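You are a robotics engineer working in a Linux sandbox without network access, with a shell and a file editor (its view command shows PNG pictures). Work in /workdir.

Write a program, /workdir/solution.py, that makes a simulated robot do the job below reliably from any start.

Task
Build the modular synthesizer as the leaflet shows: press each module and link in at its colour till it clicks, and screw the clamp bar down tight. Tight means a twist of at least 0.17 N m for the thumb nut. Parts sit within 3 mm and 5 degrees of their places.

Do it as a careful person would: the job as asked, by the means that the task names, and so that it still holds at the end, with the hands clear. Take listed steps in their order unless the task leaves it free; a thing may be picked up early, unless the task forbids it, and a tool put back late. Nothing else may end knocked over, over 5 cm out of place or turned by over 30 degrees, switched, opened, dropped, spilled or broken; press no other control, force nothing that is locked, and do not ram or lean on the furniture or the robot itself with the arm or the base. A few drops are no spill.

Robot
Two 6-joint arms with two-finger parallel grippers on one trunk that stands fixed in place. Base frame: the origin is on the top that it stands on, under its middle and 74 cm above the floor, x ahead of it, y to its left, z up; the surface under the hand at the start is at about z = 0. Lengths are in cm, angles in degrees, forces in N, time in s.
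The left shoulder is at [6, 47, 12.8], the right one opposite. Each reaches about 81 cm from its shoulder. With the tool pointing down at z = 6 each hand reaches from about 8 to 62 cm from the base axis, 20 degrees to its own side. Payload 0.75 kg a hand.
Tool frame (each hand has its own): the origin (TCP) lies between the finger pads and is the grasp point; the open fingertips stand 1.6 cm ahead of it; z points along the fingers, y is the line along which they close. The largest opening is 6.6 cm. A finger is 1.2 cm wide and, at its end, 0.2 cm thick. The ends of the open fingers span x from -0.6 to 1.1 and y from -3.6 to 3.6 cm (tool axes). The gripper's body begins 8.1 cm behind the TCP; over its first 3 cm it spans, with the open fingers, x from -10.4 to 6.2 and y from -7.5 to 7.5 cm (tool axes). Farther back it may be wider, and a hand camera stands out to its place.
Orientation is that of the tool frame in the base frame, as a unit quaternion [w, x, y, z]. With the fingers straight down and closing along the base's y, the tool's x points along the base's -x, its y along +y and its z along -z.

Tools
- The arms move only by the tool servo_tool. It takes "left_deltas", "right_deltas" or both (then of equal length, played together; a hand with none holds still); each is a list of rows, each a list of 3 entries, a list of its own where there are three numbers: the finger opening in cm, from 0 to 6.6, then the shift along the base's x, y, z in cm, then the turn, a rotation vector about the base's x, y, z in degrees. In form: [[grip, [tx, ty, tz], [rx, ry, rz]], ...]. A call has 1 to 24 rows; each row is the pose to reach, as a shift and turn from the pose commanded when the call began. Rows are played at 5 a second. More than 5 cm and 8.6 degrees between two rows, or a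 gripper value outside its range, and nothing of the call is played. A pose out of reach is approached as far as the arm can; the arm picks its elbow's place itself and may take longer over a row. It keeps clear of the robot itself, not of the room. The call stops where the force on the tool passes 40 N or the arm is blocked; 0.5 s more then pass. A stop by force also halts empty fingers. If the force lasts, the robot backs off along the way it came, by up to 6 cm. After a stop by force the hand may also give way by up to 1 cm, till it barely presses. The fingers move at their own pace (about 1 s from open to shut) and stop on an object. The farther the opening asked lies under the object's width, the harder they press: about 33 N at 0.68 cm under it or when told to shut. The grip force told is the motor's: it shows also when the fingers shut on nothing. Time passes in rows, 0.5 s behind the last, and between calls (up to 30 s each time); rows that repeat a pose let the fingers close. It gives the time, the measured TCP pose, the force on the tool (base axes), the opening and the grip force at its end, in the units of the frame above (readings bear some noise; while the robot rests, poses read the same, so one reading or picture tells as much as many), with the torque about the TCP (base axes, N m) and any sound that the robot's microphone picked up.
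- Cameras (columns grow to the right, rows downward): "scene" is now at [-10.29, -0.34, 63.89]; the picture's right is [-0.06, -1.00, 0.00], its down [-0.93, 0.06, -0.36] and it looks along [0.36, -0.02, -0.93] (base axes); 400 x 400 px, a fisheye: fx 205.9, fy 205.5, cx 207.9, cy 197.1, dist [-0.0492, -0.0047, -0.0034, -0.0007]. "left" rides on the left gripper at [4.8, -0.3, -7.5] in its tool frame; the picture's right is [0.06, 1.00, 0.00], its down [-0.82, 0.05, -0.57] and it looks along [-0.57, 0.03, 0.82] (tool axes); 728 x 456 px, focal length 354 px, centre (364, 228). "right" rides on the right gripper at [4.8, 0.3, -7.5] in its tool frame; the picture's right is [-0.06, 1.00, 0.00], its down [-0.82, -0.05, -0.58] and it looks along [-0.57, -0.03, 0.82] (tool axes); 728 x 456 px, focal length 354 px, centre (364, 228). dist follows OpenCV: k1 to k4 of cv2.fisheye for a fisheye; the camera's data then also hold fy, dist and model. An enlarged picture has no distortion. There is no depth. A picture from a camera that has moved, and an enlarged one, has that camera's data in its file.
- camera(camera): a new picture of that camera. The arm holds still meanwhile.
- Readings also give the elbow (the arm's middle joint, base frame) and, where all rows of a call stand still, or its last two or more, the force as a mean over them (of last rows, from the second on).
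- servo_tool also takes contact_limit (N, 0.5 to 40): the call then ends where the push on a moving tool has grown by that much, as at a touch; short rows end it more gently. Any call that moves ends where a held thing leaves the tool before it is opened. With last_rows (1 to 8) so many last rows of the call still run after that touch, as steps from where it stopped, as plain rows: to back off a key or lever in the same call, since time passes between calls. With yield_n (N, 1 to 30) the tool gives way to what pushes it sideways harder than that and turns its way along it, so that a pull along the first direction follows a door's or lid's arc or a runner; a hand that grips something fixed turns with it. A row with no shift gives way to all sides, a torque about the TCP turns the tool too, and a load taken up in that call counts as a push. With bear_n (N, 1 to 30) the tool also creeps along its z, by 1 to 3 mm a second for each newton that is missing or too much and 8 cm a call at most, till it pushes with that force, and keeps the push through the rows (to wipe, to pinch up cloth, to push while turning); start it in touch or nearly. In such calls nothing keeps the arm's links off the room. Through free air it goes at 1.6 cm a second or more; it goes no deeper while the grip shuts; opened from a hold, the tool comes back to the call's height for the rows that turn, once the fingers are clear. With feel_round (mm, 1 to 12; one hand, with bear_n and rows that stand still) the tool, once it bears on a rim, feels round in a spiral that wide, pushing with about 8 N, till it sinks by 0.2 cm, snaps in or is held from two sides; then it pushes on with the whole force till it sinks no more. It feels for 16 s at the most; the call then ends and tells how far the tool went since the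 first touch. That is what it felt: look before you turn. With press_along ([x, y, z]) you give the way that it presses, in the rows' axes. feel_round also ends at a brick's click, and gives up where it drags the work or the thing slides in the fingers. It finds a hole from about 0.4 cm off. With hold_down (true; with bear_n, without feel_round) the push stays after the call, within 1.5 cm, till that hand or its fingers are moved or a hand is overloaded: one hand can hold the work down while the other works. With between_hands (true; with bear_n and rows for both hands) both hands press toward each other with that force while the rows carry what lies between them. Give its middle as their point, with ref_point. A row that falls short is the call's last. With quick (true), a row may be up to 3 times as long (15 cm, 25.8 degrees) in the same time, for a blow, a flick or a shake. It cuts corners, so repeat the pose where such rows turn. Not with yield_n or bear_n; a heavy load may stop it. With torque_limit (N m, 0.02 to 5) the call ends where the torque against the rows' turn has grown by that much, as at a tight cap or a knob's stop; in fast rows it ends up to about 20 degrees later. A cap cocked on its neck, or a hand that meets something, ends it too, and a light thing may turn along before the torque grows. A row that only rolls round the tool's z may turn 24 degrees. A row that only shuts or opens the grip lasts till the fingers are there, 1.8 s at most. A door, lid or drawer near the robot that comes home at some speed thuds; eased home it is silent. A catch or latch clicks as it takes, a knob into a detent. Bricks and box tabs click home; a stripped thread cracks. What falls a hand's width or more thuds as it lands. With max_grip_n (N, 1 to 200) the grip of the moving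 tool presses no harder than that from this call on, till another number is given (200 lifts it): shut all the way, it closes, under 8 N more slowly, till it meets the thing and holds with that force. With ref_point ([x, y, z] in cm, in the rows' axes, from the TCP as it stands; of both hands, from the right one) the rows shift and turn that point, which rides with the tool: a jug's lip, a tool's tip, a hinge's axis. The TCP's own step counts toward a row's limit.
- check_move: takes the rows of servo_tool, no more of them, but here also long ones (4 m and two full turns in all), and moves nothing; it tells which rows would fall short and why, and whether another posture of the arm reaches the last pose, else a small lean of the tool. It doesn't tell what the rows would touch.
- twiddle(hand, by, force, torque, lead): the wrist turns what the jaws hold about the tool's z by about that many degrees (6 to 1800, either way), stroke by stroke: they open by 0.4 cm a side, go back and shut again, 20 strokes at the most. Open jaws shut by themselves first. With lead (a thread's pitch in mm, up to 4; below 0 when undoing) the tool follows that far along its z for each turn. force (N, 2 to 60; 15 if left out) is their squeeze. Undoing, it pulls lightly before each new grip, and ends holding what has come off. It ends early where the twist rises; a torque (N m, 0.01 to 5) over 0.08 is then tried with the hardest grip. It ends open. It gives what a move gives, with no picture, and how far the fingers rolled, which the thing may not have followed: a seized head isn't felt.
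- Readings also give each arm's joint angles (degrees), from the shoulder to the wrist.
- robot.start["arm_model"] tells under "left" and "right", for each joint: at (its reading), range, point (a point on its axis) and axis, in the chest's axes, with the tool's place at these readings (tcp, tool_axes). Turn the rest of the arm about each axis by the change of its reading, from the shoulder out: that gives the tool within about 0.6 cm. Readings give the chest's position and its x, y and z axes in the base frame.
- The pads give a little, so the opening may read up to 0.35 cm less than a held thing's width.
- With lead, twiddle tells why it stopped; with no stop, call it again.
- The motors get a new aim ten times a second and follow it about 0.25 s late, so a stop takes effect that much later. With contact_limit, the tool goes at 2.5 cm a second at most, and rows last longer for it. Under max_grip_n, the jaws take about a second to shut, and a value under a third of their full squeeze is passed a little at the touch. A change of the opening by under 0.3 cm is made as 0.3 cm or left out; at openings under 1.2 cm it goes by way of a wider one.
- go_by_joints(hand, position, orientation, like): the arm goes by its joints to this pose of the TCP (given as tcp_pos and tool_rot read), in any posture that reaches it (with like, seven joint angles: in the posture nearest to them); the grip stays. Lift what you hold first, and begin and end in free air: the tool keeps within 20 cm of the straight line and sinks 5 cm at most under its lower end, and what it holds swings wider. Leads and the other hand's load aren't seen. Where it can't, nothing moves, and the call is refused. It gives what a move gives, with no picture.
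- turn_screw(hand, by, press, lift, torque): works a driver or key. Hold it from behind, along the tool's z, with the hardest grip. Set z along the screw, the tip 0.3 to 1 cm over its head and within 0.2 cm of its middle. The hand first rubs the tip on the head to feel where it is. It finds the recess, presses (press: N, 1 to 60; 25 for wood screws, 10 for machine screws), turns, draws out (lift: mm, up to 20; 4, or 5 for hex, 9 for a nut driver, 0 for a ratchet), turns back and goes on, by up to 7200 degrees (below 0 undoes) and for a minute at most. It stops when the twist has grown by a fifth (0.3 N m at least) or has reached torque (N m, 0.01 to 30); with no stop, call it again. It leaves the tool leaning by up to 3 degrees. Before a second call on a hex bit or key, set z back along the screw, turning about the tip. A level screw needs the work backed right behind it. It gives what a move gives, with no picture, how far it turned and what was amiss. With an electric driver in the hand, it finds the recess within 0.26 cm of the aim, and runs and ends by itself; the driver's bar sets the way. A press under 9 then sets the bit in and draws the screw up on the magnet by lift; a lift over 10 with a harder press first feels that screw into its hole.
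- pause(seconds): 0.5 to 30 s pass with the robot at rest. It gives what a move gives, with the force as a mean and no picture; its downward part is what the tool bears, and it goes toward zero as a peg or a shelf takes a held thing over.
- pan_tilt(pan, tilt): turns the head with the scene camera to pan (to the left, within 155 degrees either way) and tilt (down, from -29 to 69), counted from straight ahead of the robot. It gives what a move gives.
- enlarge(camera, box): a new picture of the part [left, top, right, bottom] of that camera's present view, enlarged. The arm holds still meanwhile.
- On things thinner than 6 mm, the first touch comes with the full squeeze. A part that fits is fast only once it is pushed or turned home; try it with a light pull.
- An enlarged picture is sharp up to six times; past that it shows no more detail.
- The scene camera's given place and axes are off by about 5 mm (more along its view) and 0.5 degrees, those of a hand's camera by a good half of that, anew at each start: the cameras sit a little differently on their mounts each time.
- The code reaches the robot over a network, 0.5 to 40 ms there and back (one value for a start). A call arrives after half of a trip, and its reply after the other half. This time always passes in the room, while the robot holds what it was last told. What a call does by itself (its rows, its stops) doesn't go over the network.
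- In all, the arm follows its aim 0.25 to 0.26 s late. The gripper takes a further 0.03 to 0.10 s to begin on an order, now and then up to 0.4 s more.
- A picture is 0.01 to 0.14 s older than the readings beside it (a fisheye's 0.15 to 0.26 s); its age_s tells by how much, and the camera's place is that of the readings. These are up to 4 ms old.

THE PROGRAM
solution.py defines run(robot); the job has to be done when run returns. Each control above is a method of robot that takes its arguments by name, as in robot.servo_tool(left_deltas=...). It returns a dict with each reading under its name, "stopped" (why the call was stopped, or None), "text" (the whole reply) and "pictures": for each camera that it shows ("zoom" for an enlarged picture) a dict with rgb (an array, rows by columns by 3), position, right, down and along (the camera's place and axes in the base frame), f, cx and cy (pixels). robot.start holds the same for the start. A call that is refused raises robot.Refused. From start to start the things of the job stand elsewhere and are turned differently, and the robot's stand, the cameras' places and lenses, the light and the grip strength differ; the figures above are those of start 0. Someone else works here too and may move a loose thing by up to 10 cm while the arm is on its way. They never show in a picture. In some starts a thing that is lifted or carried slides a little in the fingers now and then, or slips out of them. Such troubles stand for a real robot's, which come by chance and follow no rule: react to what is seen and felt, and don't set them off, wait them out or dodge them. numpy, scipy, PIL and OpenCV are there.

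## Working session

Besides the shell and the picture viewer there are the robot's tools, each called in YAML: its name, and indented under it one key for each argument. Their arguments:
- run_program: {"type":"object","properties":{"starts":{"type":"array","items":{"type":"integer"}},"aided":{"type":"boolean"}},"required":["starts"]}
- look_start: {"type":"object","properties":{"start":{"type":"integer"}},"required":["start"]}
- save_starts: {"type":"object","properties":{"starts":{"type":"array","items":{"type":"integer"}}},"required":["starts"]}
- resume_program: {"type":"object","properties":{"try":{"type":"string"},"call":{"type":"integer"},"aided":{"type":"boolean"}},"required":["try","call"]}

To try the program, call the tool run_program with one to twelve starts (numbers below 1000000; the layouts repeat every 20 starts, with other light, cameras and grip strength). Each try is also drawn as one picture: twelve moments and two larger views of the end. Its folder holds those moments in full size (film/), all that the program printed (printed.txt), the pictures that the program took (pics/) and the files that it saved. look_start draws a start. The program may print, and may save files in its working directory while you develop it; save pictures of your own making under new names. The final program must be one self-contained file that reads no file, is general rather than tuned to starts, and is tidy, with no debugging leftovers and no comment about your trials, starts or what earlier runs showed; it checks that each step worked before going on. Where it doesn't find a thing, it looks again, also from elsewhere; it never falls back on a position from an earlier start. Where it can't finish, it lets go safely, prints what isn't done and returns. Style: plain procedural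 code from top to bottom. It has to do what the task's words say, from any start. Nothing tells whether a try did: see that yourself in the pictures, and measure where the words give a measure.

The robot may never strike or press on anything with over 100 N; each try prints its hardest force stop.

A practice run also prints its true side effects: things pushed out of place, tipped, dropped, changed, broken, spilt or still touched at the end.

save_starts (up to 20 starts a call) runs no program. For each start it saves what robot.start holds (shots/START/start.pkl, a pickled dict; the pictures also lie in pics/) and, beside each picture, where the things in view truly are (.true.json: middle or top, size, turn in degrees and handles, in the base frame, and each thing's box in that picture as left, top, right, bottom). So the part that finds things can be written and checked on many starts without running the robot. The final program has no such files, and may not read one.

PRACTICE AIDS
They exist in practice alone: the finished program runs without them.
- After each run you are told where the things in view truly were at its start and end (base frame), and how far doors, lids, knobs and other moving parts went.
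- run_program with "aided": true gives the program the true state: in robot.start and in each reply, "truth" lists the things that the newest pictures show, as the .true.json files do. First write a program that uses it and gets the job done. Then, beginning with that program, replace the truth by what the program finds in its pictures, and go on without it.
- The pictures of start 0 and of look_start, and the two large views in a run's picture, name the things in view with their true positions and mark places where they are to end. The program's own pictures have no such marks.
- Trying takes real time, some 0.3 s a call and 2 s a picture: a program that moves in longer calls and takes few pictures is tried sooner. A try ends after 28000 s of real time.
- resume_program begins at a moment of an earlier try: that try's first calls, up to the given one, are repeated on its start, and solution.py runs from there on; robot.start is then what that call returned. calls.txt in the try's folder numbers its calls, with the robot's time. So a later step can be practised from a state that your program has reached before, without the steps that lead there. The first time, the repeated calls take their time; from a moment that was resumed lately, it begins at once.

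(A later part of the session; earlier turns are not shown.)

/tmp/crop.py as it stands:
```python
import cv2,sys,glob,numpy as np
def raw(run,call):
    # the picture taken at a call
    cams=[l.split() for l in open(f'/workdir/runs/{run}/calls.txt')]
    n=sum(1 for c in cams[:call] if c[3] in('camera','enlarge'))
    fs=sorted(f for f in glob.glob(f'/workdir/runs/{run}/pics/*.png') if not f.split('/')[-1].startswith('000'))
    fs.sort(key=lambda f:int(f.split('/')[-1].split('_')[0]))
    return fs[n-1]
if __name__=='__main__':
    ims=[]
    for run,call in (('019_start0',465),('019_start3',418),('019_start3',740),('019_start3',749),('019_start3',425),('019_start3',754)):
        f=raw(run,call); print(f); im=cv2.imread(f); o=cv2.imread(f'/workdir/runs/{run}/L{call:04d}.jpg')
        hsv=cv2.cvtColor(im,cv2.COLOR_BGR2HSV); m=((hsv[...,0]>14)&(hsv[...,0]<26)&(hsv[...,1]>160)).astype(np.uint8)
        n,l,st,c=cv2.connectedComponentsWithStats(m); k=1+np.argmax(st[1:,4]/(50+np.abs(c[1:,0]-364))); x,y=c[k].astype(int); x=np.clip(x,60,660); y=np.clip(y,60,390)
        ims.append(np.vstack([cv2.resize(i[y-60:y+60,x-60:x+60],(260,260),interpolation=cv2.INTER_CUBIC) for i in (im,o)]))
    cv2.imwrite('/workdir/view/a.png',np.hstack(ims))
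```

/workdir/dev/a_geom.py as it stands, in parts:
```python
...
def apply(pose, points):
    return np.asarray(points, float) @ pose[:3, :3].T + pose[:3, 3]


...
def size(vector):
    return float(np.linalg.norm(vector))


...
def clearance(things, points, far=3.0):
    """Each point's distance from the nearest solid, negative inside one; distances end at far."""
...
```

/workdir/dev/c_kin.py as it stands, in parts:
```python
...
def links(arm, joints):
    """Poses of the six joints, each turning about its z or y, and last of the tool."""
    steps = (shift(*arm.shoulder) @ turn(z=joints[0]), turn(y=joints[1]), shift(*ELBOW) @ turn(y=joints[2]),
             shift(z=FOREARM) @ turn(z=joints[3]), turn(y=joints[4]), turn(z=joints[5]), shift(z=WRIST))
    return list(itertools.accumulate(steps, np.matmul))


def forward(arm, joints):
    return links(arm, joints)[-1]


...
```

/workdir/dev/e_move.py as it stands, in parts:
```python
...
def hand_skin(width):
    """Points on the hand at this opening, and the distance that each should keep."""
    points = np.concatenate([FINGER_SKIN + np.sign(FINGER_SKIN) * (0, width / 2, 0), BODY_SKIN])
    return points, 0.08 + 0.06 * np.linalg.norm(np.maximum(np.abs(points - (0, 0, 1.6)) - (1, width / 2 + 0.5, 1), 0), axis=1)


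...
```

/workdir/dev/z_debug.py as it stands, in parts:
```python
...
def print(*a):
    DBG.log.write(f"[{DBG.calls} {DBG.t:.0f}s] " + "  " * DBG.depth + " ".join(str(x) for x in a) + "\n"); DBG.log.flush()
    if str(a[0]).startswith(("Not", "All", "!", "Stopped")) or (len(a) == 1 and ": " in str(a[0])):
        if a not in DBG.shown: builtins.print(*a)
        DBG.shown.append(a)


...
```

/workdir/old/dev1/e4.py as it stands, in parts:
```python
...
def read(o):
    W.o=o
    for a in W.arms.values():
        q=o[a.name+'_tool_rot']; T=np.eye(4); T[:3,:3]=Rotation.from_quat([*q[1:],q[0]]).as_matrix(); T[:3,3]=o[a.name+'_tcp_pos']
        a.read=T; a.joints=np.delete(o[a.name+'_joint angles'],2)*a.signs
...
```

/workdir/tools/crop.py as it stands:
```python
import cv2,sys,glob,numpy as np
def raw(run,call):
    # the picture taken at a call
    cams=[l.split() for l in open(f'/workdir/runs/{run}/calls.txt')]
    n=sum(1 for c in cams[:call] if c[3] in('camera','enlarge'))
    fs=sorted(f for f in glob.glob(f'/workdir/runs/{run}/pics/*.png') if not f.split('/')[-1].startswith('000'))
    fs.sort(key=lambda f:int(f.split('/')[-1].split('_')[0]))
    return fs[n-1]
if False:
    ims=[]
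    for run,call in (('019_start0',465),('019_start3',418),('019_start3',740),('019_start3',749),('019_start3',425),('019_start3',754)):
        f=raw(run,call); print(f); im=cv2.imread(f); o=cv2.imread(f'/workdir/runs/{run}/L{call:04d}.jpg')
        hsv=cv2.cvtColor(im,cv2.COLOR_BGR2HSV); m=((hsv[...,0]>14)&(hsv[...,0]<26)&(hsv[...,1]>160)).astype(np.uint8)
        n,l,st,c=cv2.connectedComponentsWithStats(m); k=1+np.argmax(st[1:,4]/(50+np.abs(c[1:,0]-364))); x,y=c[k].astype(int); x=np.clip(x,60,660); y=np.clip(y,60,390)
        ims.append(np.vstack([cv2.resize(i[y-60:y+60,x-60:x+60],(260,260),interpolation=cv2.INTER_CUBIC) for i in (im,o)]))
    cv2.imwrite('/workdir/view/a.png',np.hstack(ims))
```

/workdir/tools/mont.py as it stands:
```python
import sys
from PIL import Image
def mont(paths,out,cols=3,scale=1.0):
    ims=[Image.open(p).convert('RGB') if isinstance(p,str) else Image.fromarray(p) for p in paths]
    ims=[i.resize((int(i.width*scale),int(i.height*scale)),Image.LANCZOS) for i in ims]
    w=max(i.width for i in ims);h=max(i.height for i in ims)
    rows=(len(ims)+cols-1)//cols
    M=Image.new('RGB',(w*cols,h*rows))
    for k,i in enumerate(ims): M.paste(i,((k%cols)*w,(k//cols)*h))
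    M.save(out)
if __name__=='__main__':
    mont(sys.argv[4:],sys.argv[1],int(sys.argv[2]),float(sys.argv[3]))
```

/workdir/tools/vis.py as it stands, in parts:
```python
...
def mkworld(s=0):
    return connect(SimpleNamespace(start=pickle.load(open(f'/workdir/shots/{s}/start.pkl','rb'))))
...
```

```bash
cd /workdir; f() { sed 's/err \[[^]]*\] | /| /; s/  */ /g' | cut -c1-${1:-230}; }; echo "== 24"; grep -B8 -m1 "stands beside" runs/023_start24/log.txt | f; grep -A12 -m1 "orange module: it stands" runs/023_start24/log.txt | f 200; grep -A45 "fit_part clamp" runs/023_start24/log.txt | grep -E "look|find|plan" | sed 's/; left thumb.*//' | f 200; echo "== 23"; grep -B6 -m1 "stands beside" runs/023_start23/log.txt | f;  grep "reply" runs/023_start23/log.txt | grep -v heard | f 200; echo "== 33"; grep -E "^\[101[3-8]\]" runs/023_start33/moves.txt | f 260
```

```text
== 24
[87 134s] look right True | case 196/0.85 err [ 0.24 -0.78 -1.19] tilt 0/0; purple module 101/0.40 err [ 0.44 -0.64 0.03] tilt 1/0; yellow link 32/1.00 err [ 0.34 -0.56 0.27] tilt 4/0; orange module 121/0.97 err [ 0.3 -0.75 -0.02]
[89 136s] look right True | case 201/0.88 err [ 0.27 -0.8 -1.19] tilt 0/0; purple module 55/0.36 err [ 0.44 -0.64 0.03] tilt 1/0; yellow link 33/1.00 err [ 0.34 -0.56 0.27] tilt 4/0; orange module 145/0.92 err [ 0.44 -0.89 0.06] t
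[90 136s] HEAD orange module [-0.16 0.06] 83/0.73 case 517/0.70 err [ 0.44 -0.89 0.06] tilt 0/1 err [ 0.27 -0.8 -1.19] tilt 0/0
[104 149s] LOWER orange module 0.07 [-0.04 0.17] F 2.1
[106 152s] press orange module
[111 161s] look right True | case 119/0.99 err [ 0.22 -0.82 -1.19] tilt 0/0; orange module 72/0.86 err [ 0.45 -0.81 0.07] tilt 1/3; purple module 116/0.37 err [ 0.44 -0.64 0.03] tilt 1/0; white module 37/0.68 err [ 0.51 -0.6 0.01]
[113 162s] look right True | case 117/0.99 err [ 0.19 -0.81 -1.19] tilt 0/0; orange module 64/0.77 err [ 0.45 -0.81 0.07] tilt 1/3; purple module 105/0.21 err [ 0.44 -0.64 0.03] tilt 1/0; white module 12/1.00 err [ 0.51 -0.6 0.01]
[114 162s] look right True | case 116/0.98 err [ 0.2 -0.8 -1.19] tilt 0/0; orange module 96/0.81 err [ 0.66 -0.83 0.18] tilt 3/3; purple module 107/0.30 err [ 0.44 -0.64 0.03] tilt 1/0; white module 12/1.00 err [ 0.51 -0.6 0.01] t
[114 162s] MISHAP it stands beside its seat
[114 162s] orange module: it stands beside its seat
[114 162s] recover 
[114 162s] survey 
[123 172s] in_seat orange module
[128 182s] look right True | case 206/0.76 err [ 0.27 -0.87 -1.19] tilt 0/0; orange module 200/0.68 err [ 0.24 -0.95 -0.69] tilt 0/3; purple module 149/0.50 err [ 0.44 -0.64 0.03] tilt 1/0; white modu
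[128 182s] favour orange module 0.62
[128 182s] press orange module
[132 190s] look right True | case 119/0.98 err [ 0.26 -0.86 -1.19] tilt 0/0; orange module 67/0.84 err [ 0.37 -0.89 0.03] tilt 3/3; purple module 113/0.33 err [ 0.44 -0.64 0.03] tilt 1/0; white module
[138 196s] settle left [-0.11 -0.06 -0.14 -0.27 0.13 -0.03] [ 6.7 11.9 0.4]
[139 196s] look right True | case 118/0.99 err [ 0.25 -0.84 -1.19] tilt 0/0; orange module 68/0.76 err [ 0.37 -0.89 0.03] tilt 3/3; purple module 111/0.31 err [ 0.44 -0.64 0.03] tilt 1/0; white module
[140 196s] look right True | case 118/0.99 err [ 0.25 -0.83 -1.19] tilt 0/0; orange module 76/0.83 err [ 0.51 -0.84 0.11] tilt 4/3; purple module 112/0.29 err [ 0.44 -0.64 0.03] tilt 1/0; white module
[150 206s] LOWER None 0.02 [0.14 0.08] F 1.8
[155 211s] reply servo_tool ['heard: snap']
== 23
[204 293s] settle left [-0.15 0.04 0.04 0.01 0.11 0.27] [-2.2 -0.4 -4.9]
[214 302s] LOWER white module 0.43 [0.1 0.25] F -1.2
[216 305s] press white module
[221 314s] look right True | case 258/0.75 err [-0.39 0.19 -1.19] tilt 0/0; white module 71/0.80 err [-0.3 0.22 -0.07] tilt 1/3; pink module 30/0.13 err [-0.45 0.23 0.08] tilt 85/86
[225 317s] look right True | case 250/0.66 err [-0.4 0.17 -1.19] tilt 0/0; white module 67/0.72 err [-0.3 0.22 -0.07] tilt 1/3; pink module 26/0.04 err [-0.45 0.23 0.08] tilt 85/86
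[226 317s] look right True | case 251/0.63 err [-0.4 0.17 -1.19] tilt 0/0; white module 63/0.73 err [-0.09 0.17 -0.06] tilt 2/3; pink module 26/0.12 err [-0.45 0.23 0.08] tilt 85/86
[226 317s] MISHAP it stands beside its seat
[476 601s] reply servo_tool ['stopped in row 4 (left hand): the held thing left the tool; the commanded pose is now the measured one']
== 33
[1013] l n2 q [-62.3 5.51 115.39 0.35 60.31 23.07] want [ 1.45 0.27 -0.45 -2.15 0.95 2.18] left [ 0.26 -0.22 -0.4 -0.33 -0.2 0.55] = [ 0.21 -0.27 0.31 -0.86 -0.12 -0.12] F [-3.6 6.3 -1.4] w 2.23 []
[1014] l n2 q [-62.11 5.53 114.93 -0.01 60.27 23.6 ] want [ 0.26 -0.22 -0.4 -0.33 -0.2 0.55] left [ 0.07 -0.25 0.06 0.03 -0.16 0.02] = [ 0.07 -0.01 0.12 -0.29 -0.18 0.04] F [-1.5 1.3 -4. ] w 2.23 []
[1016] l n3 q [-61.99 6.76 116.7 -0.03 55.92 23.73] want [ 0.19 2.26 2.23 -0.13 -4.9 0.3 ] left [ 0.07 1.04 0.46 -0.11 -0.55 0.17] = [-0.1 0.22 -0.82 0.79 0.52 -0.04] F [-3.6 4.3 18.6] w 2.14 []
[1017] l n2 q [-61.99 6.59 116.99 -0.16 55.41 23.81] want [ 0.07 1.59 0.84 -0.11 -1.49 0.17] left [ 0.06 1.76 0.55 0.02 -0.98 0.09] = [-0.09 0.25 -1.3 1.19 0.61 -0.04] F [-1.5 -0.9 1.8] w 2.19 True ['stops so far: 1, the hardest at 45 N', 'stopped in row 2 (le
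[1018] l n4 q [-61.98 3.79 114.74 -0.08 60.96 23.93] want [ 0.01 -3.01 -2.65 0.01 5.66 -0.01] left [ 0. -0.22 -0.4 -0.07 0.11 -0.13] = [ 0.08 -0.2 0.32 -0.48 -0.18 0.16] F [ 0.4 0.1 -5.4] w 2.23 ['stops so far: 1, the hardest at 45 N']
```

```bash
cd /workdir; grep mount runs/023_start{33,21,28,24,23}/log.txt | sed 's/.*start//; s/log.txt//'; python3 tools/mont.py view/a.png 2 1 runs/023_start33/L1015.jpg runs/023_start21/L0215.jpg runs/023_start28/L0052.jpg runs/023_start24/L0395.jpg
```

```text
33/:[21 40s]   mount left True [ 5.4  -0.09 -7.86]
33/:[31 60s]   mount right True [ 5.    0.38 -7.85]
21/:[21 40s]   mount left True [ 4.88 -0.35 -7.97]
21/:[31 60s]   mount right True [ 4.46  0.2  -7.42]
28/:[20 35s]   mount left True [ 5.02 -0.45 -8.47]
28/:[32 60s]   mount right True [ 5.24  0.35 -7.98]
24/:[20 39s]   mount left True [ 4.71 -0.1  -7.73]
24/:[32 64s]   mount right True [ 4.68  0.52 -7.53]
23/:[20 37s]   mount left True [ 4.9  -0.31 -7.66]
23/:[33 63s]   mount right True [ 4.53  0.17 -7.17]
```

View /workdir/view/a.png

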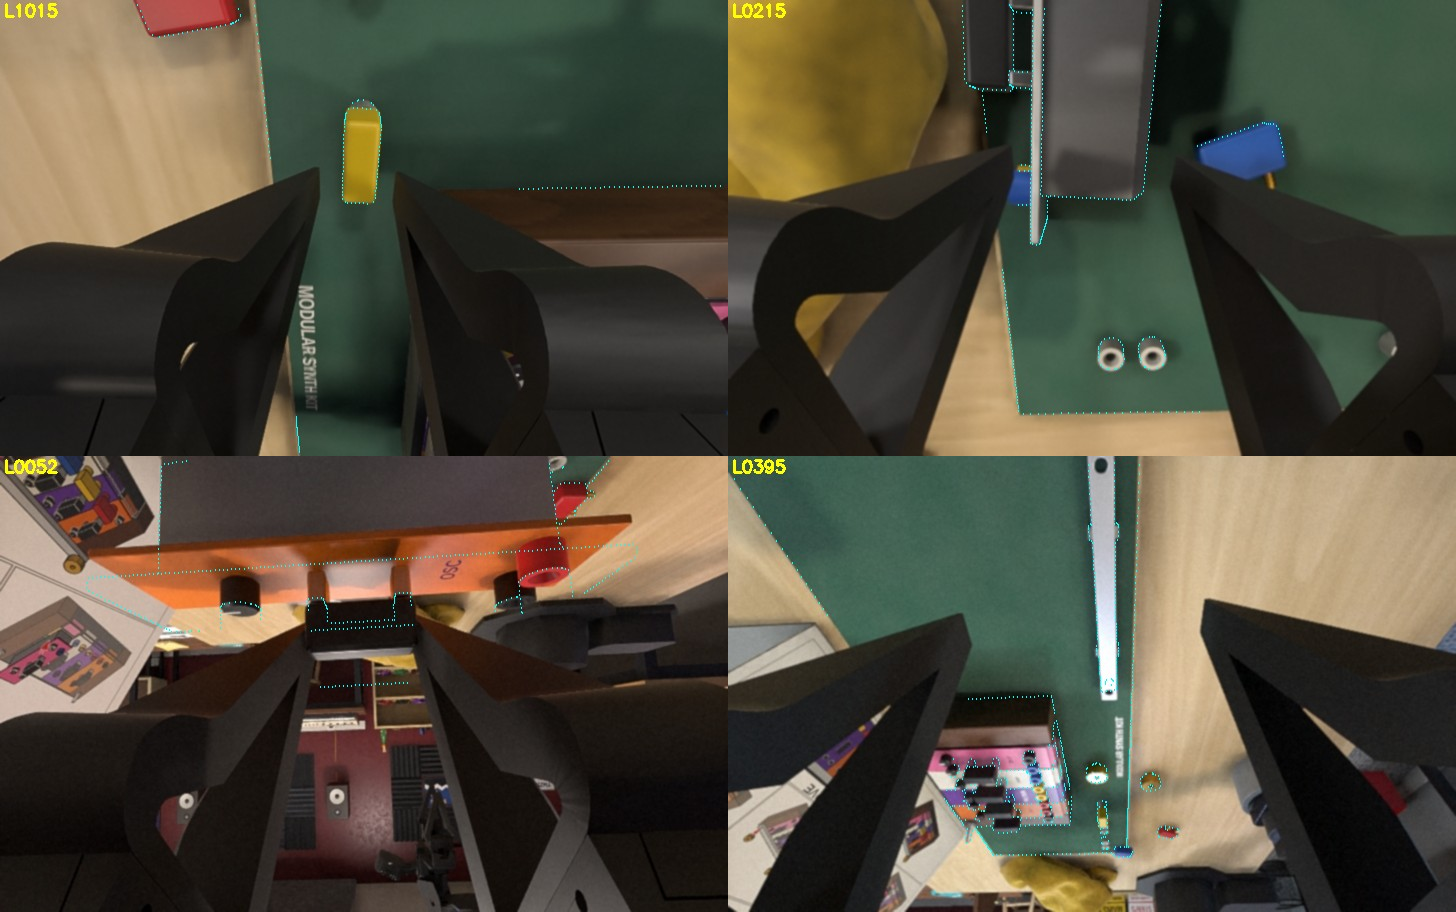

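```bash
cd /workdir; f() { sed 's/err \[[^]]*\] | /| /; s/  */ /g' | cut -c1-${1:-230}; }; grep -A16 -m1 "yellow link: the left" runs/023_start33/log.txt | f 200; grep -E "^\[(21[5-9]|220)\]" runs/023_start21/moves.txt | f 220; grep -A9 -m1 "white module: the fing" runs/023_start21/log.txt | f 200; grep -E "find clamp|clamp bar [0-9]+/" runs/023_start24/log.txt | sed -E 's/look.*(clamp bar [0-9]+\/[^;]*).*/\1/' | f | head -12;  grep -A40 "fit_part left" runs/023_start23/log.txt | grep -E "MISHAP|reply|plan|find" | f 170; grep -B3 -E "nut: the right" runs/023_start23/log.txt | f 170;
```

```text
[1017 1252s] yellow link: the left hand was stopped
[1017 1252s] recover 
[1018 1253s] survey 
[1027 1259s] carry yellow link 
[1027 1259s] locate yellow link
[1027 1259s] inspect yellow link
[1031 1267s] look left True | case 354/0.79 err [-0.27 -0.16 -1.18] tilt 0/0; yellow link 51/1.00 err [-0.32 -0.08 0.34] tilt 1/0; red link 19/1.00 err [-0.23 -0.29 0.05] tilt 93/90
[1031 1267s] hunt yellow link 36 [21.98 16.8 2.68] tilt 1 52/1.00/0.99
[1031 1267s] plan l w1.22 l20 (19/20) from [21.98 16.84 2.04] t1 to [37.02 5.38 6.81]
[1031 1267s] pick yellow link 
[1034 1271s] look left True | case 62/0.98 err [-0.29 -0.15 -1.18] tilt 0/0; yellow link 62/1.00 err [-0.32 -0.06 0.34] tilt 1/0; red link 18/1.00 err [-0.23 -0.29 0.05] tilt 93/90
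[1036 1272s] look left True | case 57/0.98 err [-0.27 -0.19 -1.18] tilt 0/0; yellow link 62/1.00 err [-0.33 -0.07 0.36] tilt 1/0; red link 19/1.00 err [-0.23 -0.29 0.05] tilt 93/90
[1041 1278s] look left True | case 49/1.00 err [-0.25 -0.16 -1.18] tilt 0/0; yellow link 34/0.91 err [-0.28 -0.01 0.42] tilt 1/0 | carried [ 0.03 0.01 -0.07 -0.02 0.58 0.4 ] w 1.08 like 0.99
[1041 1278s] insert left 
[1044 1283s] look left True | case 424/0.76 err [-0.24 -0.19 -1.18] tilt 0/0; yellow link 35/0.91 err [-0.21 -0.09 0.31] tilt 1/1 | carried [ 0.04 0.01 -0.08 0.24 0.33 0.18] w 1.08 like 0.97
[1050 1289s] settle left [ 0.18 -0.11 0.08 -0.24 -0.19 0.08] [-0.5 0.6 -4.4]
[1051 1289s] look left True | case 372/0.68 err [-0.2 -0.18 -1.18] tilt 0/0; yellow link 30/0.97 err [-0.2 -0.16 0.3 ] tilt 0/1 | carried [ 0.03 0. -0.07 0.38 0.25 0.2 ] w 1.08 like 0.98
[216] l n4 q [-42.13 -7.74 139.56 26.08 35.36 122.58] want [ 0.42 5.01 0.5 4.62 -4.32 -4.31] left [-0.04 0.33 -0.48 -0.21 0.76 0.18] = [0.04 0.01 0. 0.48 0.36 0.18] F [-1.7 -1.3 2.7] w 4.71 []
[217] l n2 q [-41.8 -6.53 139.47 26.61 35.34 122.23] want [ 0.26 1.29 -0.33 0.38 -0.32 -0.3 ] left [-0.08 0.08 -0.24 -0.16 -0.3 0.05] = [ 0.11 -0.24 0.08 -0.42 -0.18 -0.12] F [-4.5 3.4 1.4] w 4.71 []
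[218] l n2 q [-41.78 -6.12 139.06 26.6 35.56 121.83] want [-0.08 0.08 -0.24 -0.16 -0.3 0.05] left [-0.1 -0.33 0.17 -0.14 -0.53 0.45] = [-0.02 -0.17 0.11 -0.46 -0.28 -0.59] F [-5.4 5.8 0.3] w 4.71 []
[219] l n2 q [-41.76 -6.14 139.08 25.94 34.9 122.71] want [-0.1 -0.33 0.17 -0.14 -0.53 0.45] left [-0.11 -0.31 0.14 0.52 0.14 -0.43] = [-0.01 0.08 0.12 0.13 -0.32 -0.01] F [ 2.4 -1.1 -3.5] w 4.71 []
[220] l n3 q [-41.83 -6.18 139.07 25.93 34.96 122.67] want [-0.03 -0.09 0.04 0.15 0.04 -0.13] left [ 0.03 -0.06 0.06 0.17 -0.02 -0.09] = [ 0.02 0.04 0.02 0.04 -0.09 -0. ] F [ 2.2 -1.47 -0.7 ] w 4.14 []
[220 277s] white module: the fingers missed it
[220 277s] recover 
[222 280s] survey 
[231 289s] carry white module 
[231 289s] locate white module
[231 289s] inspect white module
[234 294s] look left True | case 83/0.73 err [ 0.92 -0. -1.19] tilt 0/0; white module 228/0.73 err [1. 0.4 0.21] tilt 87/86; blue link 20/0.85 err [1.15 0.31 0.04] tilt 86/90; red link 25/0.68 err [ 0
[234 294s] favour white module 0.72
[234 294s] plan l w3.7 l-20 (20/20) from [36.03 32.7 3.13] t87 to [ 13.35 -16.2 1.8 ] > r w3.0 l58 (28/58) from [ 13.35 -16.2 1.8 ] t86 to [34.21 1.05 6.71]
[234 294s] pick white module 
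[17 16s] find clamp bar True (array([ 21.34, -28.72, 1.56]), 1, 'err [ 0.54 -1.12 -0.84] tilt 1/0')
[39 74s] clamp bar 46/0.09 err [ 0.54 -1.12 -0.84] tilt 1/0
[43 81s] clamp bar 108/0.69 err [ 0.54 -1.12 -0.84] tilt 1/0
[47 84s] clamp bar 106/0.79 err [ 0.54 -1.12 -0.84] tilt 1/0
[52 89s] clamp bar 104/0.84 err [ 0.54 -1.12 -0.84] tilt 1/0
[67 108s] clamp bar 36/0.19 err [ 0.54 -1.12 -0.84] tilt 1/0
[70 112s] clamp bar 37/0.05 err [ 0.54 -1.12 -0.84] tilt 1/0
[72 114s] clamp bar 27/0.15 err [ 0.54 -1.12 -0.84] tilt 1/0
[77 119s] clamp bar 65/0.08 err [ 0.54 -1.12 -0.84] tilt 1/0
[163 228s] clamp bar 50/0.92 err [ 0.54 -1.12 -0.84] tilt 1/0
[166 232s] clamp bar 14/0.43 err [ 0.54 -1.12 -0.84] tilt 1/0
[238 320s] clamp bar 42/0.88 err [ 0.54 -1.12 -0.84] tilt 1/0
[491 622s] pick left thumb nut 
[496 637s] MISHAP the right hand was stopped on its way
[496 637s] MISHAP the right hand was stopped on its way
[496 637s] left thumb nut: the right hand was stopped on its way
--
[520 671s] look right True | left thumb nut 73/0.92 err [-0.18 0.11 -0.05] tilt 89/90
[522 673s] MISHAP the right hand was stopped
[522 673s] MISHAP the right hand was stopped
[522 673s] left thumb nut: the right hand was stopped
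--
[548 715s] look right True | left thumb nut 70/0.84 err [-0.11 0.28 -0.07] tilt 88/90; red link 18/0.83 err [-0.21 0.47 -0. ] tilt 90/90
[550 717s] MISHAP the right hand was stopped
[550 717s] MISHAP the right hand was stopped
[550 717s] left thumb nut: the right hand was stopped
--
[576 753s] look right True | left thumb nut 76/0.89 err [-0.23 0.19 -0.05] tilt 89/90
[578 755s] MISHAP the right hand was stopped
[578 755s] MISHAP the right hand was stopped
[578 755s] left thumb nut: the right hand was stopped
```

```bash
cd /workdir; f() { sed 's/err \[[^]]*\] | /| /; s/  */ /g' | cut -c1-${1:-230}; }; grep -E "True" runs/023_start23/moves.txt | sed 's/want.*left \[/left [/' | f 420; awk '/fit_part left/{p=1} p&&/ plan /{print} /fit_part right/{exit}' runs/023_start23/log.txt | f 260; grep -l "reach\|body" runs/023*/moves.txt
```

```text
[476] l n17 q [-80.44 21.71 82.94 -5. 67.84 -88.64] left [ 28.62 25. -49.38 -1.31 31.19 34.28] = [26.31 2.75 3.11 3.3 0.26 -8.4 ] F [ 0. 0.5 -0.7] w 0.0 True ['stopped in row 4 (left hand): the held thing left the tool; the commanded pose is now the measured one']
[496] r n44 q [ 99.72 10.41 135.84 -125.6 31.17 151.11] left [-0.03 2.75 0.2 0.15 0.07 0.21] = [ 0.15 -0.54 -2.13 -2.81 -0.3 -0.31] F [0.2 1.8 4.4] w 3.51 True ["right hand out of reach, approached as far as the arm can: row 7 (row 7: the arm would meet the robot's body; short by 1.9 cm and 3.0 degrees)"]
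[521] r n4 q [ 92.88 13.39 122.01 -51.95 18.8 -106.95] left [-0.49 1.32 -0.54 -1.14 -0.86 1.01] = [ 0.22 0.35 -0.61 -0.02 0.22 -0.02] F [-0.3 -8. 4.5] w 3.51 True ["right hand out of reach, approached as far as the arm can: row 3 (row 3: the arm would meet the robot's body; short by 0.7 cm and 0.0 degrees)"]
[522] r n3 q [ 92.89 13.38 122.1 -52.63 18.65 -106.33] left [-0.71 2.27 -1.04 -1.48 -1.17 1.31] = [ 0.31 0.58 -1.04 -0.22 0.33 -0.06] F [-0.2 -6.9 2.5] w 3.51 True ["right hand out of reach, approached as far as the arm can: row 1 (row 1: the arm would meet the robot's body; short by 0.9 cm and 0.0 degrees)"]
[549] r n4 q [ 95.84 15.47 132.94 -127.69 26.05 151.64] left [-0.52 1.2 -0.88 -0.88 -0.44 0.92] = [ 0.17 0.37 -0.5 -0.31 0.45 -0.16] F [-0.7 -7. 2.6] w 3.51 True ["right hand out of reach, approached as far as the arm can: row 3 (row 3: the arm would meet the robot's body; short by 0.5 cm and 0.0 degrees)"]
[550] r n2 q [ 95.83 15.47 132.9 -127.64 26.03 151.57] left [-0.87 2.15 -1.57 -1.8 -0.44 1.62] = [ 0.33 0.7 -0.82 -0.34 0.46 -0.17] F [-1.3 -7.5 3.6] w 3.51 True ["right hand out of reach, approached as far as the arm can: row 1 (row 1: the arm would meet the robot's body; short by 1.4 cm and 1.0 degrees)"]
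[577] r n4 q [ 91.45 13.57 123. -51.9 15.68 -106.31] left [-0.15 0.75 -0.73 0.65 -0.43 -1.14] = [-0.05 0.4 -0.18 0.01 0.07 0.54] F [-0.7 -6.8 2. ] w 3.51 True ["right hand out of reach, approached as far as the arm can: row 3 (row 3: the arm would meet the robot's body; short by 0.4 cm and 0.0 degrees)"]
[578] r n2 q [ 91.47 13.59 123. -52.44 15.68 -105.84] left [-0.36 1.68 -1.16 0.07 -0.88 -0.58] = [ 0.03 0.62 -0.61 -0.11 0.24 0.54] F [-0.1 -7.4 4. ] w 3.51 True ["right hand out of reach, approached as far as the arm can: row 1 (row 1: the arm would meet the robot's body; short by 1.1 cm and 1.0 degrees)"]
runs/023_start23/moves.txt
```

```bash
cd /workdir; f() { sed 's/err \[[^]]*\] | /| /; s/  */ /g' | cut -c1-${1:-230}; }; grep " plan " runs/023_start23/log.txt | sed -n '7,16p' | f 260; grep -h "robot's body\|meet" runs/02[0-2]*/moves.txt | sed 's/want.*left \[.*F/F/' | f 250 | head; python3 tools/mont.py view/a.png 2 1 runs/023_start23/L0520.jpg runs/023_start23/L0548.jpg
```

```text
[436 540s] plan r w2.5 l0 (2/0) from [ 14.03 -23.55 -0.06] t2 to [13. 0. 0.01] > l w2.5 l0 (0/0) from [13. 0. 0.01] t0 to [38.73 2.28 7.22]
[463 582s] plan l w2.5 l0 (1/0) from [12.81 0.07 -0.1 ] t1 to [38.73 2.28 7.22]
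[491 622s] plan r w2.5 l35 (56/35) from [11.05 -0.14 1.26] t91 to [21. 0. 1.1] > l w2.5 l0 (0/0) from [21. 0. 1.1] t0 to [38.84 2.24 7.22]
[512 661s] plan r w2.5 l55 (36/55) from [11.05 -0.13 1.25] t91 to [21. 0. 1.1] > l w2.5 l0 (0/0) from [21. 0. 1.1] t0 to [38.84 2.24 7.22]
[539 698s] plan r w2.5 l35 (56/35) from [11.04 -0.15 1.23] t91 to [21. 0. 1.1] > l w2.5 l0 (0/0) from [21. 0. 1.1] t0 to [38.84 2.24 7.22]
[567 742s] plan r w2.5 l55 (36/55) from [11.08 -0.19 1.23] t91 to [21. 0. 1.1] > l w2.5 l0 (0/0) from [21. 0. 1.1] t0 to [38.84 2.24 7.22]
[595 780s] plan r w2.5 l90 (3/0) from [11.01 -0.16 1.24] t91 to [21.78 -0.45 2.36] > l w2.5 l35 (55/35) from [21.78 -0.45 2.36] t90 to [21. 0. 1.1] > l w2.5 l0 (0/0) from [21. 0. 1.1] t0 to [38.84 2.24 7.22]
[644 859s] plan l w2.5 l45 (40/45) from [21.19 -1.53 2.33] t85 to [13. 6. 0.01] > l w2.5 l0 (0/0) from [13. 6. 0.01] t0 to [38.62 2.18 7.22]
[683 915s] plan l w2.5 l0 (1/0) from [12.86 5.69 -0.01] t1 to [38.68 2.15 7.22]
[948 1255s] plan r w2.5 l145 (35/55) from [ 14.31 -14.03 1.65] t180 to [ 20.22 -21.55 2.36] > r w2.5 l55 (35/55) from [ 20.22 -21.55 2.36] t90 to [21. 0. 1.1] > r w2.5 l0 (0/0) from [21. 0. 1.1] t0 to [ 38.63 -15.39 7.21]
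[1393] l n51 q [-62.77 -23.78 157.54 -48.71 28.42 -95.42] F [ 2.6 -5.3 -3.2] w 4.0 ["left hand out of reach, approached as far as the arm can: row 1 (row 1: the arm would meet the robot's body; short by 0.3 cm and 5.0 degrees)"]
[1395] l n5 q [-62.75 -23.78 157.57 -48.75 28.41 -95.36] F [ 2.1 -5.7 -1.3] w 4.0 ["left hand out of reach, approached as far as the arm can: row 1 (row 1: the arm would meet the robot's body; short by 0.3 cm and 3.0 degrees)"]
[1396] l n5 q [-62.75 -23.76 157.58 -48.8 28.39 -95.3 ] F [ 2.3 -5. -2.4] w 4.0 ["left hand out of reach, approached as far as the arm can: row 1 (row 1: the arm would meet the robot's body; short by 0.3 cm and 4.0 degrees)"]
[1397] l n5 q [-62.77 -23.81 157.62 -48.85 28.35 -95.34] F [ 2. -4.4 -2.7] w 4.0 ["left hand out of reach, approached as far as the arm can: row 1 (row 1: the arm would meet the robot's body; short by 0.4 cm and 4.0 degrees)"]
[1398] l n5 q [-62.75 -23.8 157.65 -48.89 28.35 -95.28] F [ 2.7 -4.5 -2. ] w 4.0 ["left hand out of reach, approached as far as the arm can: row 1 (row 1: the arm would meet the robot's body; short by 0.4 cm and 4.0 degrees)"]
[1399] l n5 q [-62.67 -23.78 157.66 -48.95 28.37 -95.15] F [ 2.9 -4.5 -2.4] w 4.0 ["left hand out of reach, approached as far as the arm can: row 1 (row 1: the arm would meet the robot's body; short by 0.4 cm and 4.0 degrees)"]
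[1400] l n5 q [-62.67 -23.78 157.66 -48.95 28.37 -95.15] F [ 2. -4.5 -2.2] w 4.0 ["left hand out of reach, approached as far as the arm can: row 1 (row 1: the arm would meet the robot's body; short by 0.5 cm and 4.0 degrees)"]
[1010] l n2 q [-84.65 32.08 84.05 2.09 79.03 4.68] F [ 2. -2.2 3. ] w 1.72 True ["left hand out of reach, approached as far as the arm can: row 1 (row 1: the arm would meet the robot's body; short by 0.3 cm and 0.0 degrees)"]
```

View /workdir/view/a.png

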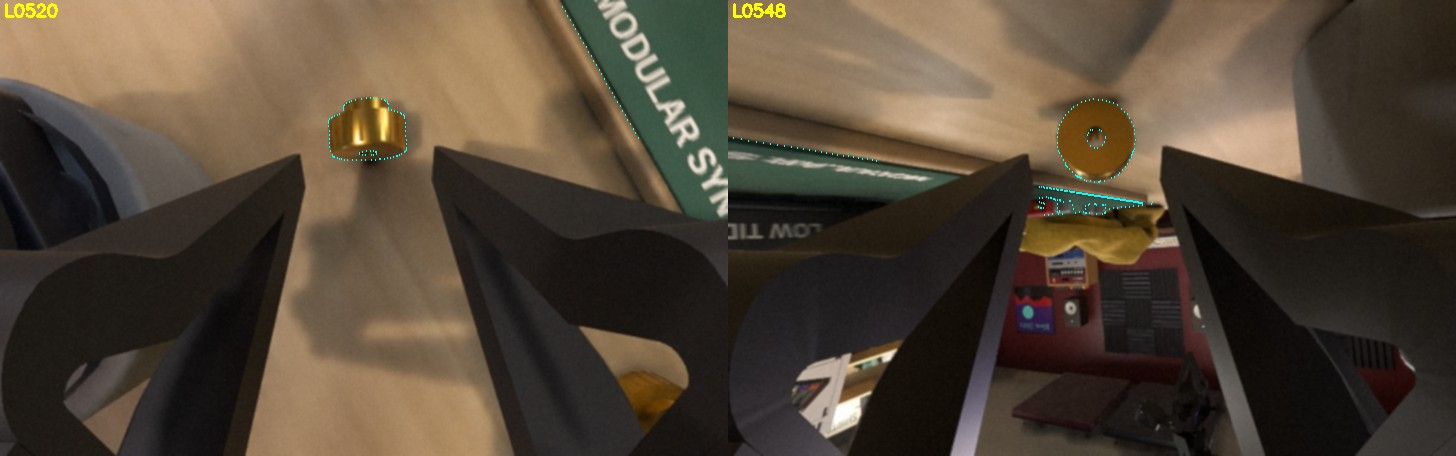

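```bash
cd /workdir; cat > /tmp/t22.py <<'E'
exec(open('/workdir/tools/vis.py').read())
import re
w=mkworld(0)
def info(a,q,wd):
    arm=w.arms[a=='r']; P=forward(arm,q); fr=links(arm,q)
    pts=apply(P,hand_skin(wd)[0]); c=clearance([w.stand],pts,20.); k=c.argmin()
    return c[k], pts[k], hand_skin(wd)[0][k], P[:3,3], fr[4][:3,3]
rows=[]
for f in sorted(glob.glob('/workdir/runs/02[0-3]*/moves.txt')):
    for l in open(f):
        m=re.match(r'\[(\d+)\] (\w) n\d+ q \[([^\]]*)\].* w ([\d.]+)',l)
        q=np.array(m[3].split(),float); P=forward(w.arms[m[2]=='r'],q)
        if size(P[:2,3])<17 or 'body' in l:
            r=info(m[2],q,float(m[4])); rows.append((r[0],'BODY' if 'body' in l else '    ',f[14:26],m[1],m[2],*r[1:]))
rows.sort(key=lambda r:r[0]); seen=set()
for r in rows:
    key=(r[2],int(r[3])//15,r[1])
    if key in seen: continue
    seen.add(key)
    if len(seen)<22 or r[1]=='BODY': print(f"{r[0]:.2f}",*r[1:5],*[x.round(1) for x in r[5:]])
E
python3 /tmp/t22.py
```

```text
-0.25      021_start3/m 826 r [ 3.7 -0.4  6.6] [ 3.5  6.9 -9.7] [15.9 -0.4  4.3] [  2.  -10.2  14.8]
0.54 BODY 023_start23/ 522 r [ 1.  -2.  11.8] [ 2.9 -7.5 -8.7] [ 8.8 -2.5  3. ] [  4.3 -13.3  19.2]
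0.73      023_start23/ 515 r [ 0.4 -3.2 13.3] [ 2.9 -7.5 -8.7] [ 8.2 -3.4  4.5] [  3.7 -14.7  20.3]
0.91 BODY 021_start0/m 1398 l [13.  39.1 10.6] [-10.5   1.8 -13.5] [10.3 23.   5.2] [12.9 33.7 21.9]
0.94 BODY 023_start23/ 550 r [ 5.4 -3.2  1.3] [ 1.6  2.7 -0.4] [ 8.5 -3.1  2.1] [  3.  -17.7  14.6]
0.95 BODY 021_start0/m 1393 l [13.1 39.  10.7] [-10.5   1.8 -13.5] [10.3 23.   5.2] [12.9 33.7 21.9]
0.96      023_start23/ 544 r [ 5.4 -3.1  1.8] [1.  2.2 1.2] [ 7.3 -4.3  3.3] [  1.3 -19.7  14.6]
0.96 BODY 023_start23/ 496 r [ 4.9 -2.9  4.2] [1.2 2.3 0.7] [ 7.1 -3.7  5.4] [  1.3 -19.4  16.3]
1.06 BODY 023_start23/ 578 r [ 0.9 -3.6 10.5] [ 1.  -7.5 -8.7] [ 9.1 -2.6  2.5] [  5.1 -13.5  18.8]
1.26      022_start15/ 1014 l [4.9 0.8 8.1] [-2.2 -5.6 -4.4] [10.5  4.2  4.6] [10.3 -1.6 23.7]
1.27      023_start23/ 603 r [ 2.6 -0.6 10.5] [ 2.9  7.5 -8.7] [10.8 -1.   2. ] [10.4 -1.6 21.9]
1.29      022_start9/m 1540 l [4.5 2.  8.2] [-0.8  4.1 -0. ] [7.2 5.3 8. ] [10.2  3.3 27.7]
1.29      023_start23/ 573 r [ 1.  -3.1 13.4] [ 2.9 -7.5 -8.7] [ 8.6 -3.6  4.3] [  4.5 -14.4  20.6]
1.30      023_start25/ 1260 l [4.8 2.2 7.1] [-2.5  4.6 -5.3] [7.9 6.1 1.6] [ 7.8  7.  21.6]
1.38      021_start5/m 1093 l [4.6 2.  8.3] [-2.7  4.8 -6.6] [7.9 6.2 1.5] [ 8.2  6.8 21.5]
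1.40      020_start5/m 1031 l [4.7 2.  8.1] [-2.7  4.8 -6.6] [8.  6.2 1.4] [ 8.2  6.8 21.3]
1.41      022_start9/m 584 l [5.3 0.3 7.5] [-2.5 -4.3 -5.3] [10.2 -0.2  2.2] [10.3 -0.9 22.2]
1.42      021_start9/m 1068 l [4.7 2.  8.1] [-0.8  4.1 -0. ] [7.3 5.2 8. ] [10.4  3.5 27.6]
1.43      023_start25/ 1259 l [4.8 2.  7.9] [-2.5  4.6 -5.3] [7.9 6.  2.4] [ 7.8  6.8 22.4]
1.49      022_start9/m 1553 l [4.5 5.  1.2] [-0.3 -2.2  1.6] [6.2 7.1 1.9] [ 1.2 21.9 14.4]
1.51      022_start9/m 802 l [ 5.5 -0.1  7.3] [-2.5 -4.  -5.3] [10.1 -0.3  1.9] [10.6 -0.9 21.8]
1.59 BODY 022_start15/ 1010 l [ 3.1 -0.5 10.1] [-2.9 -7.5 -8.7] [10.7  4.6  2.6] [10.5 -0.7 21.8]
```

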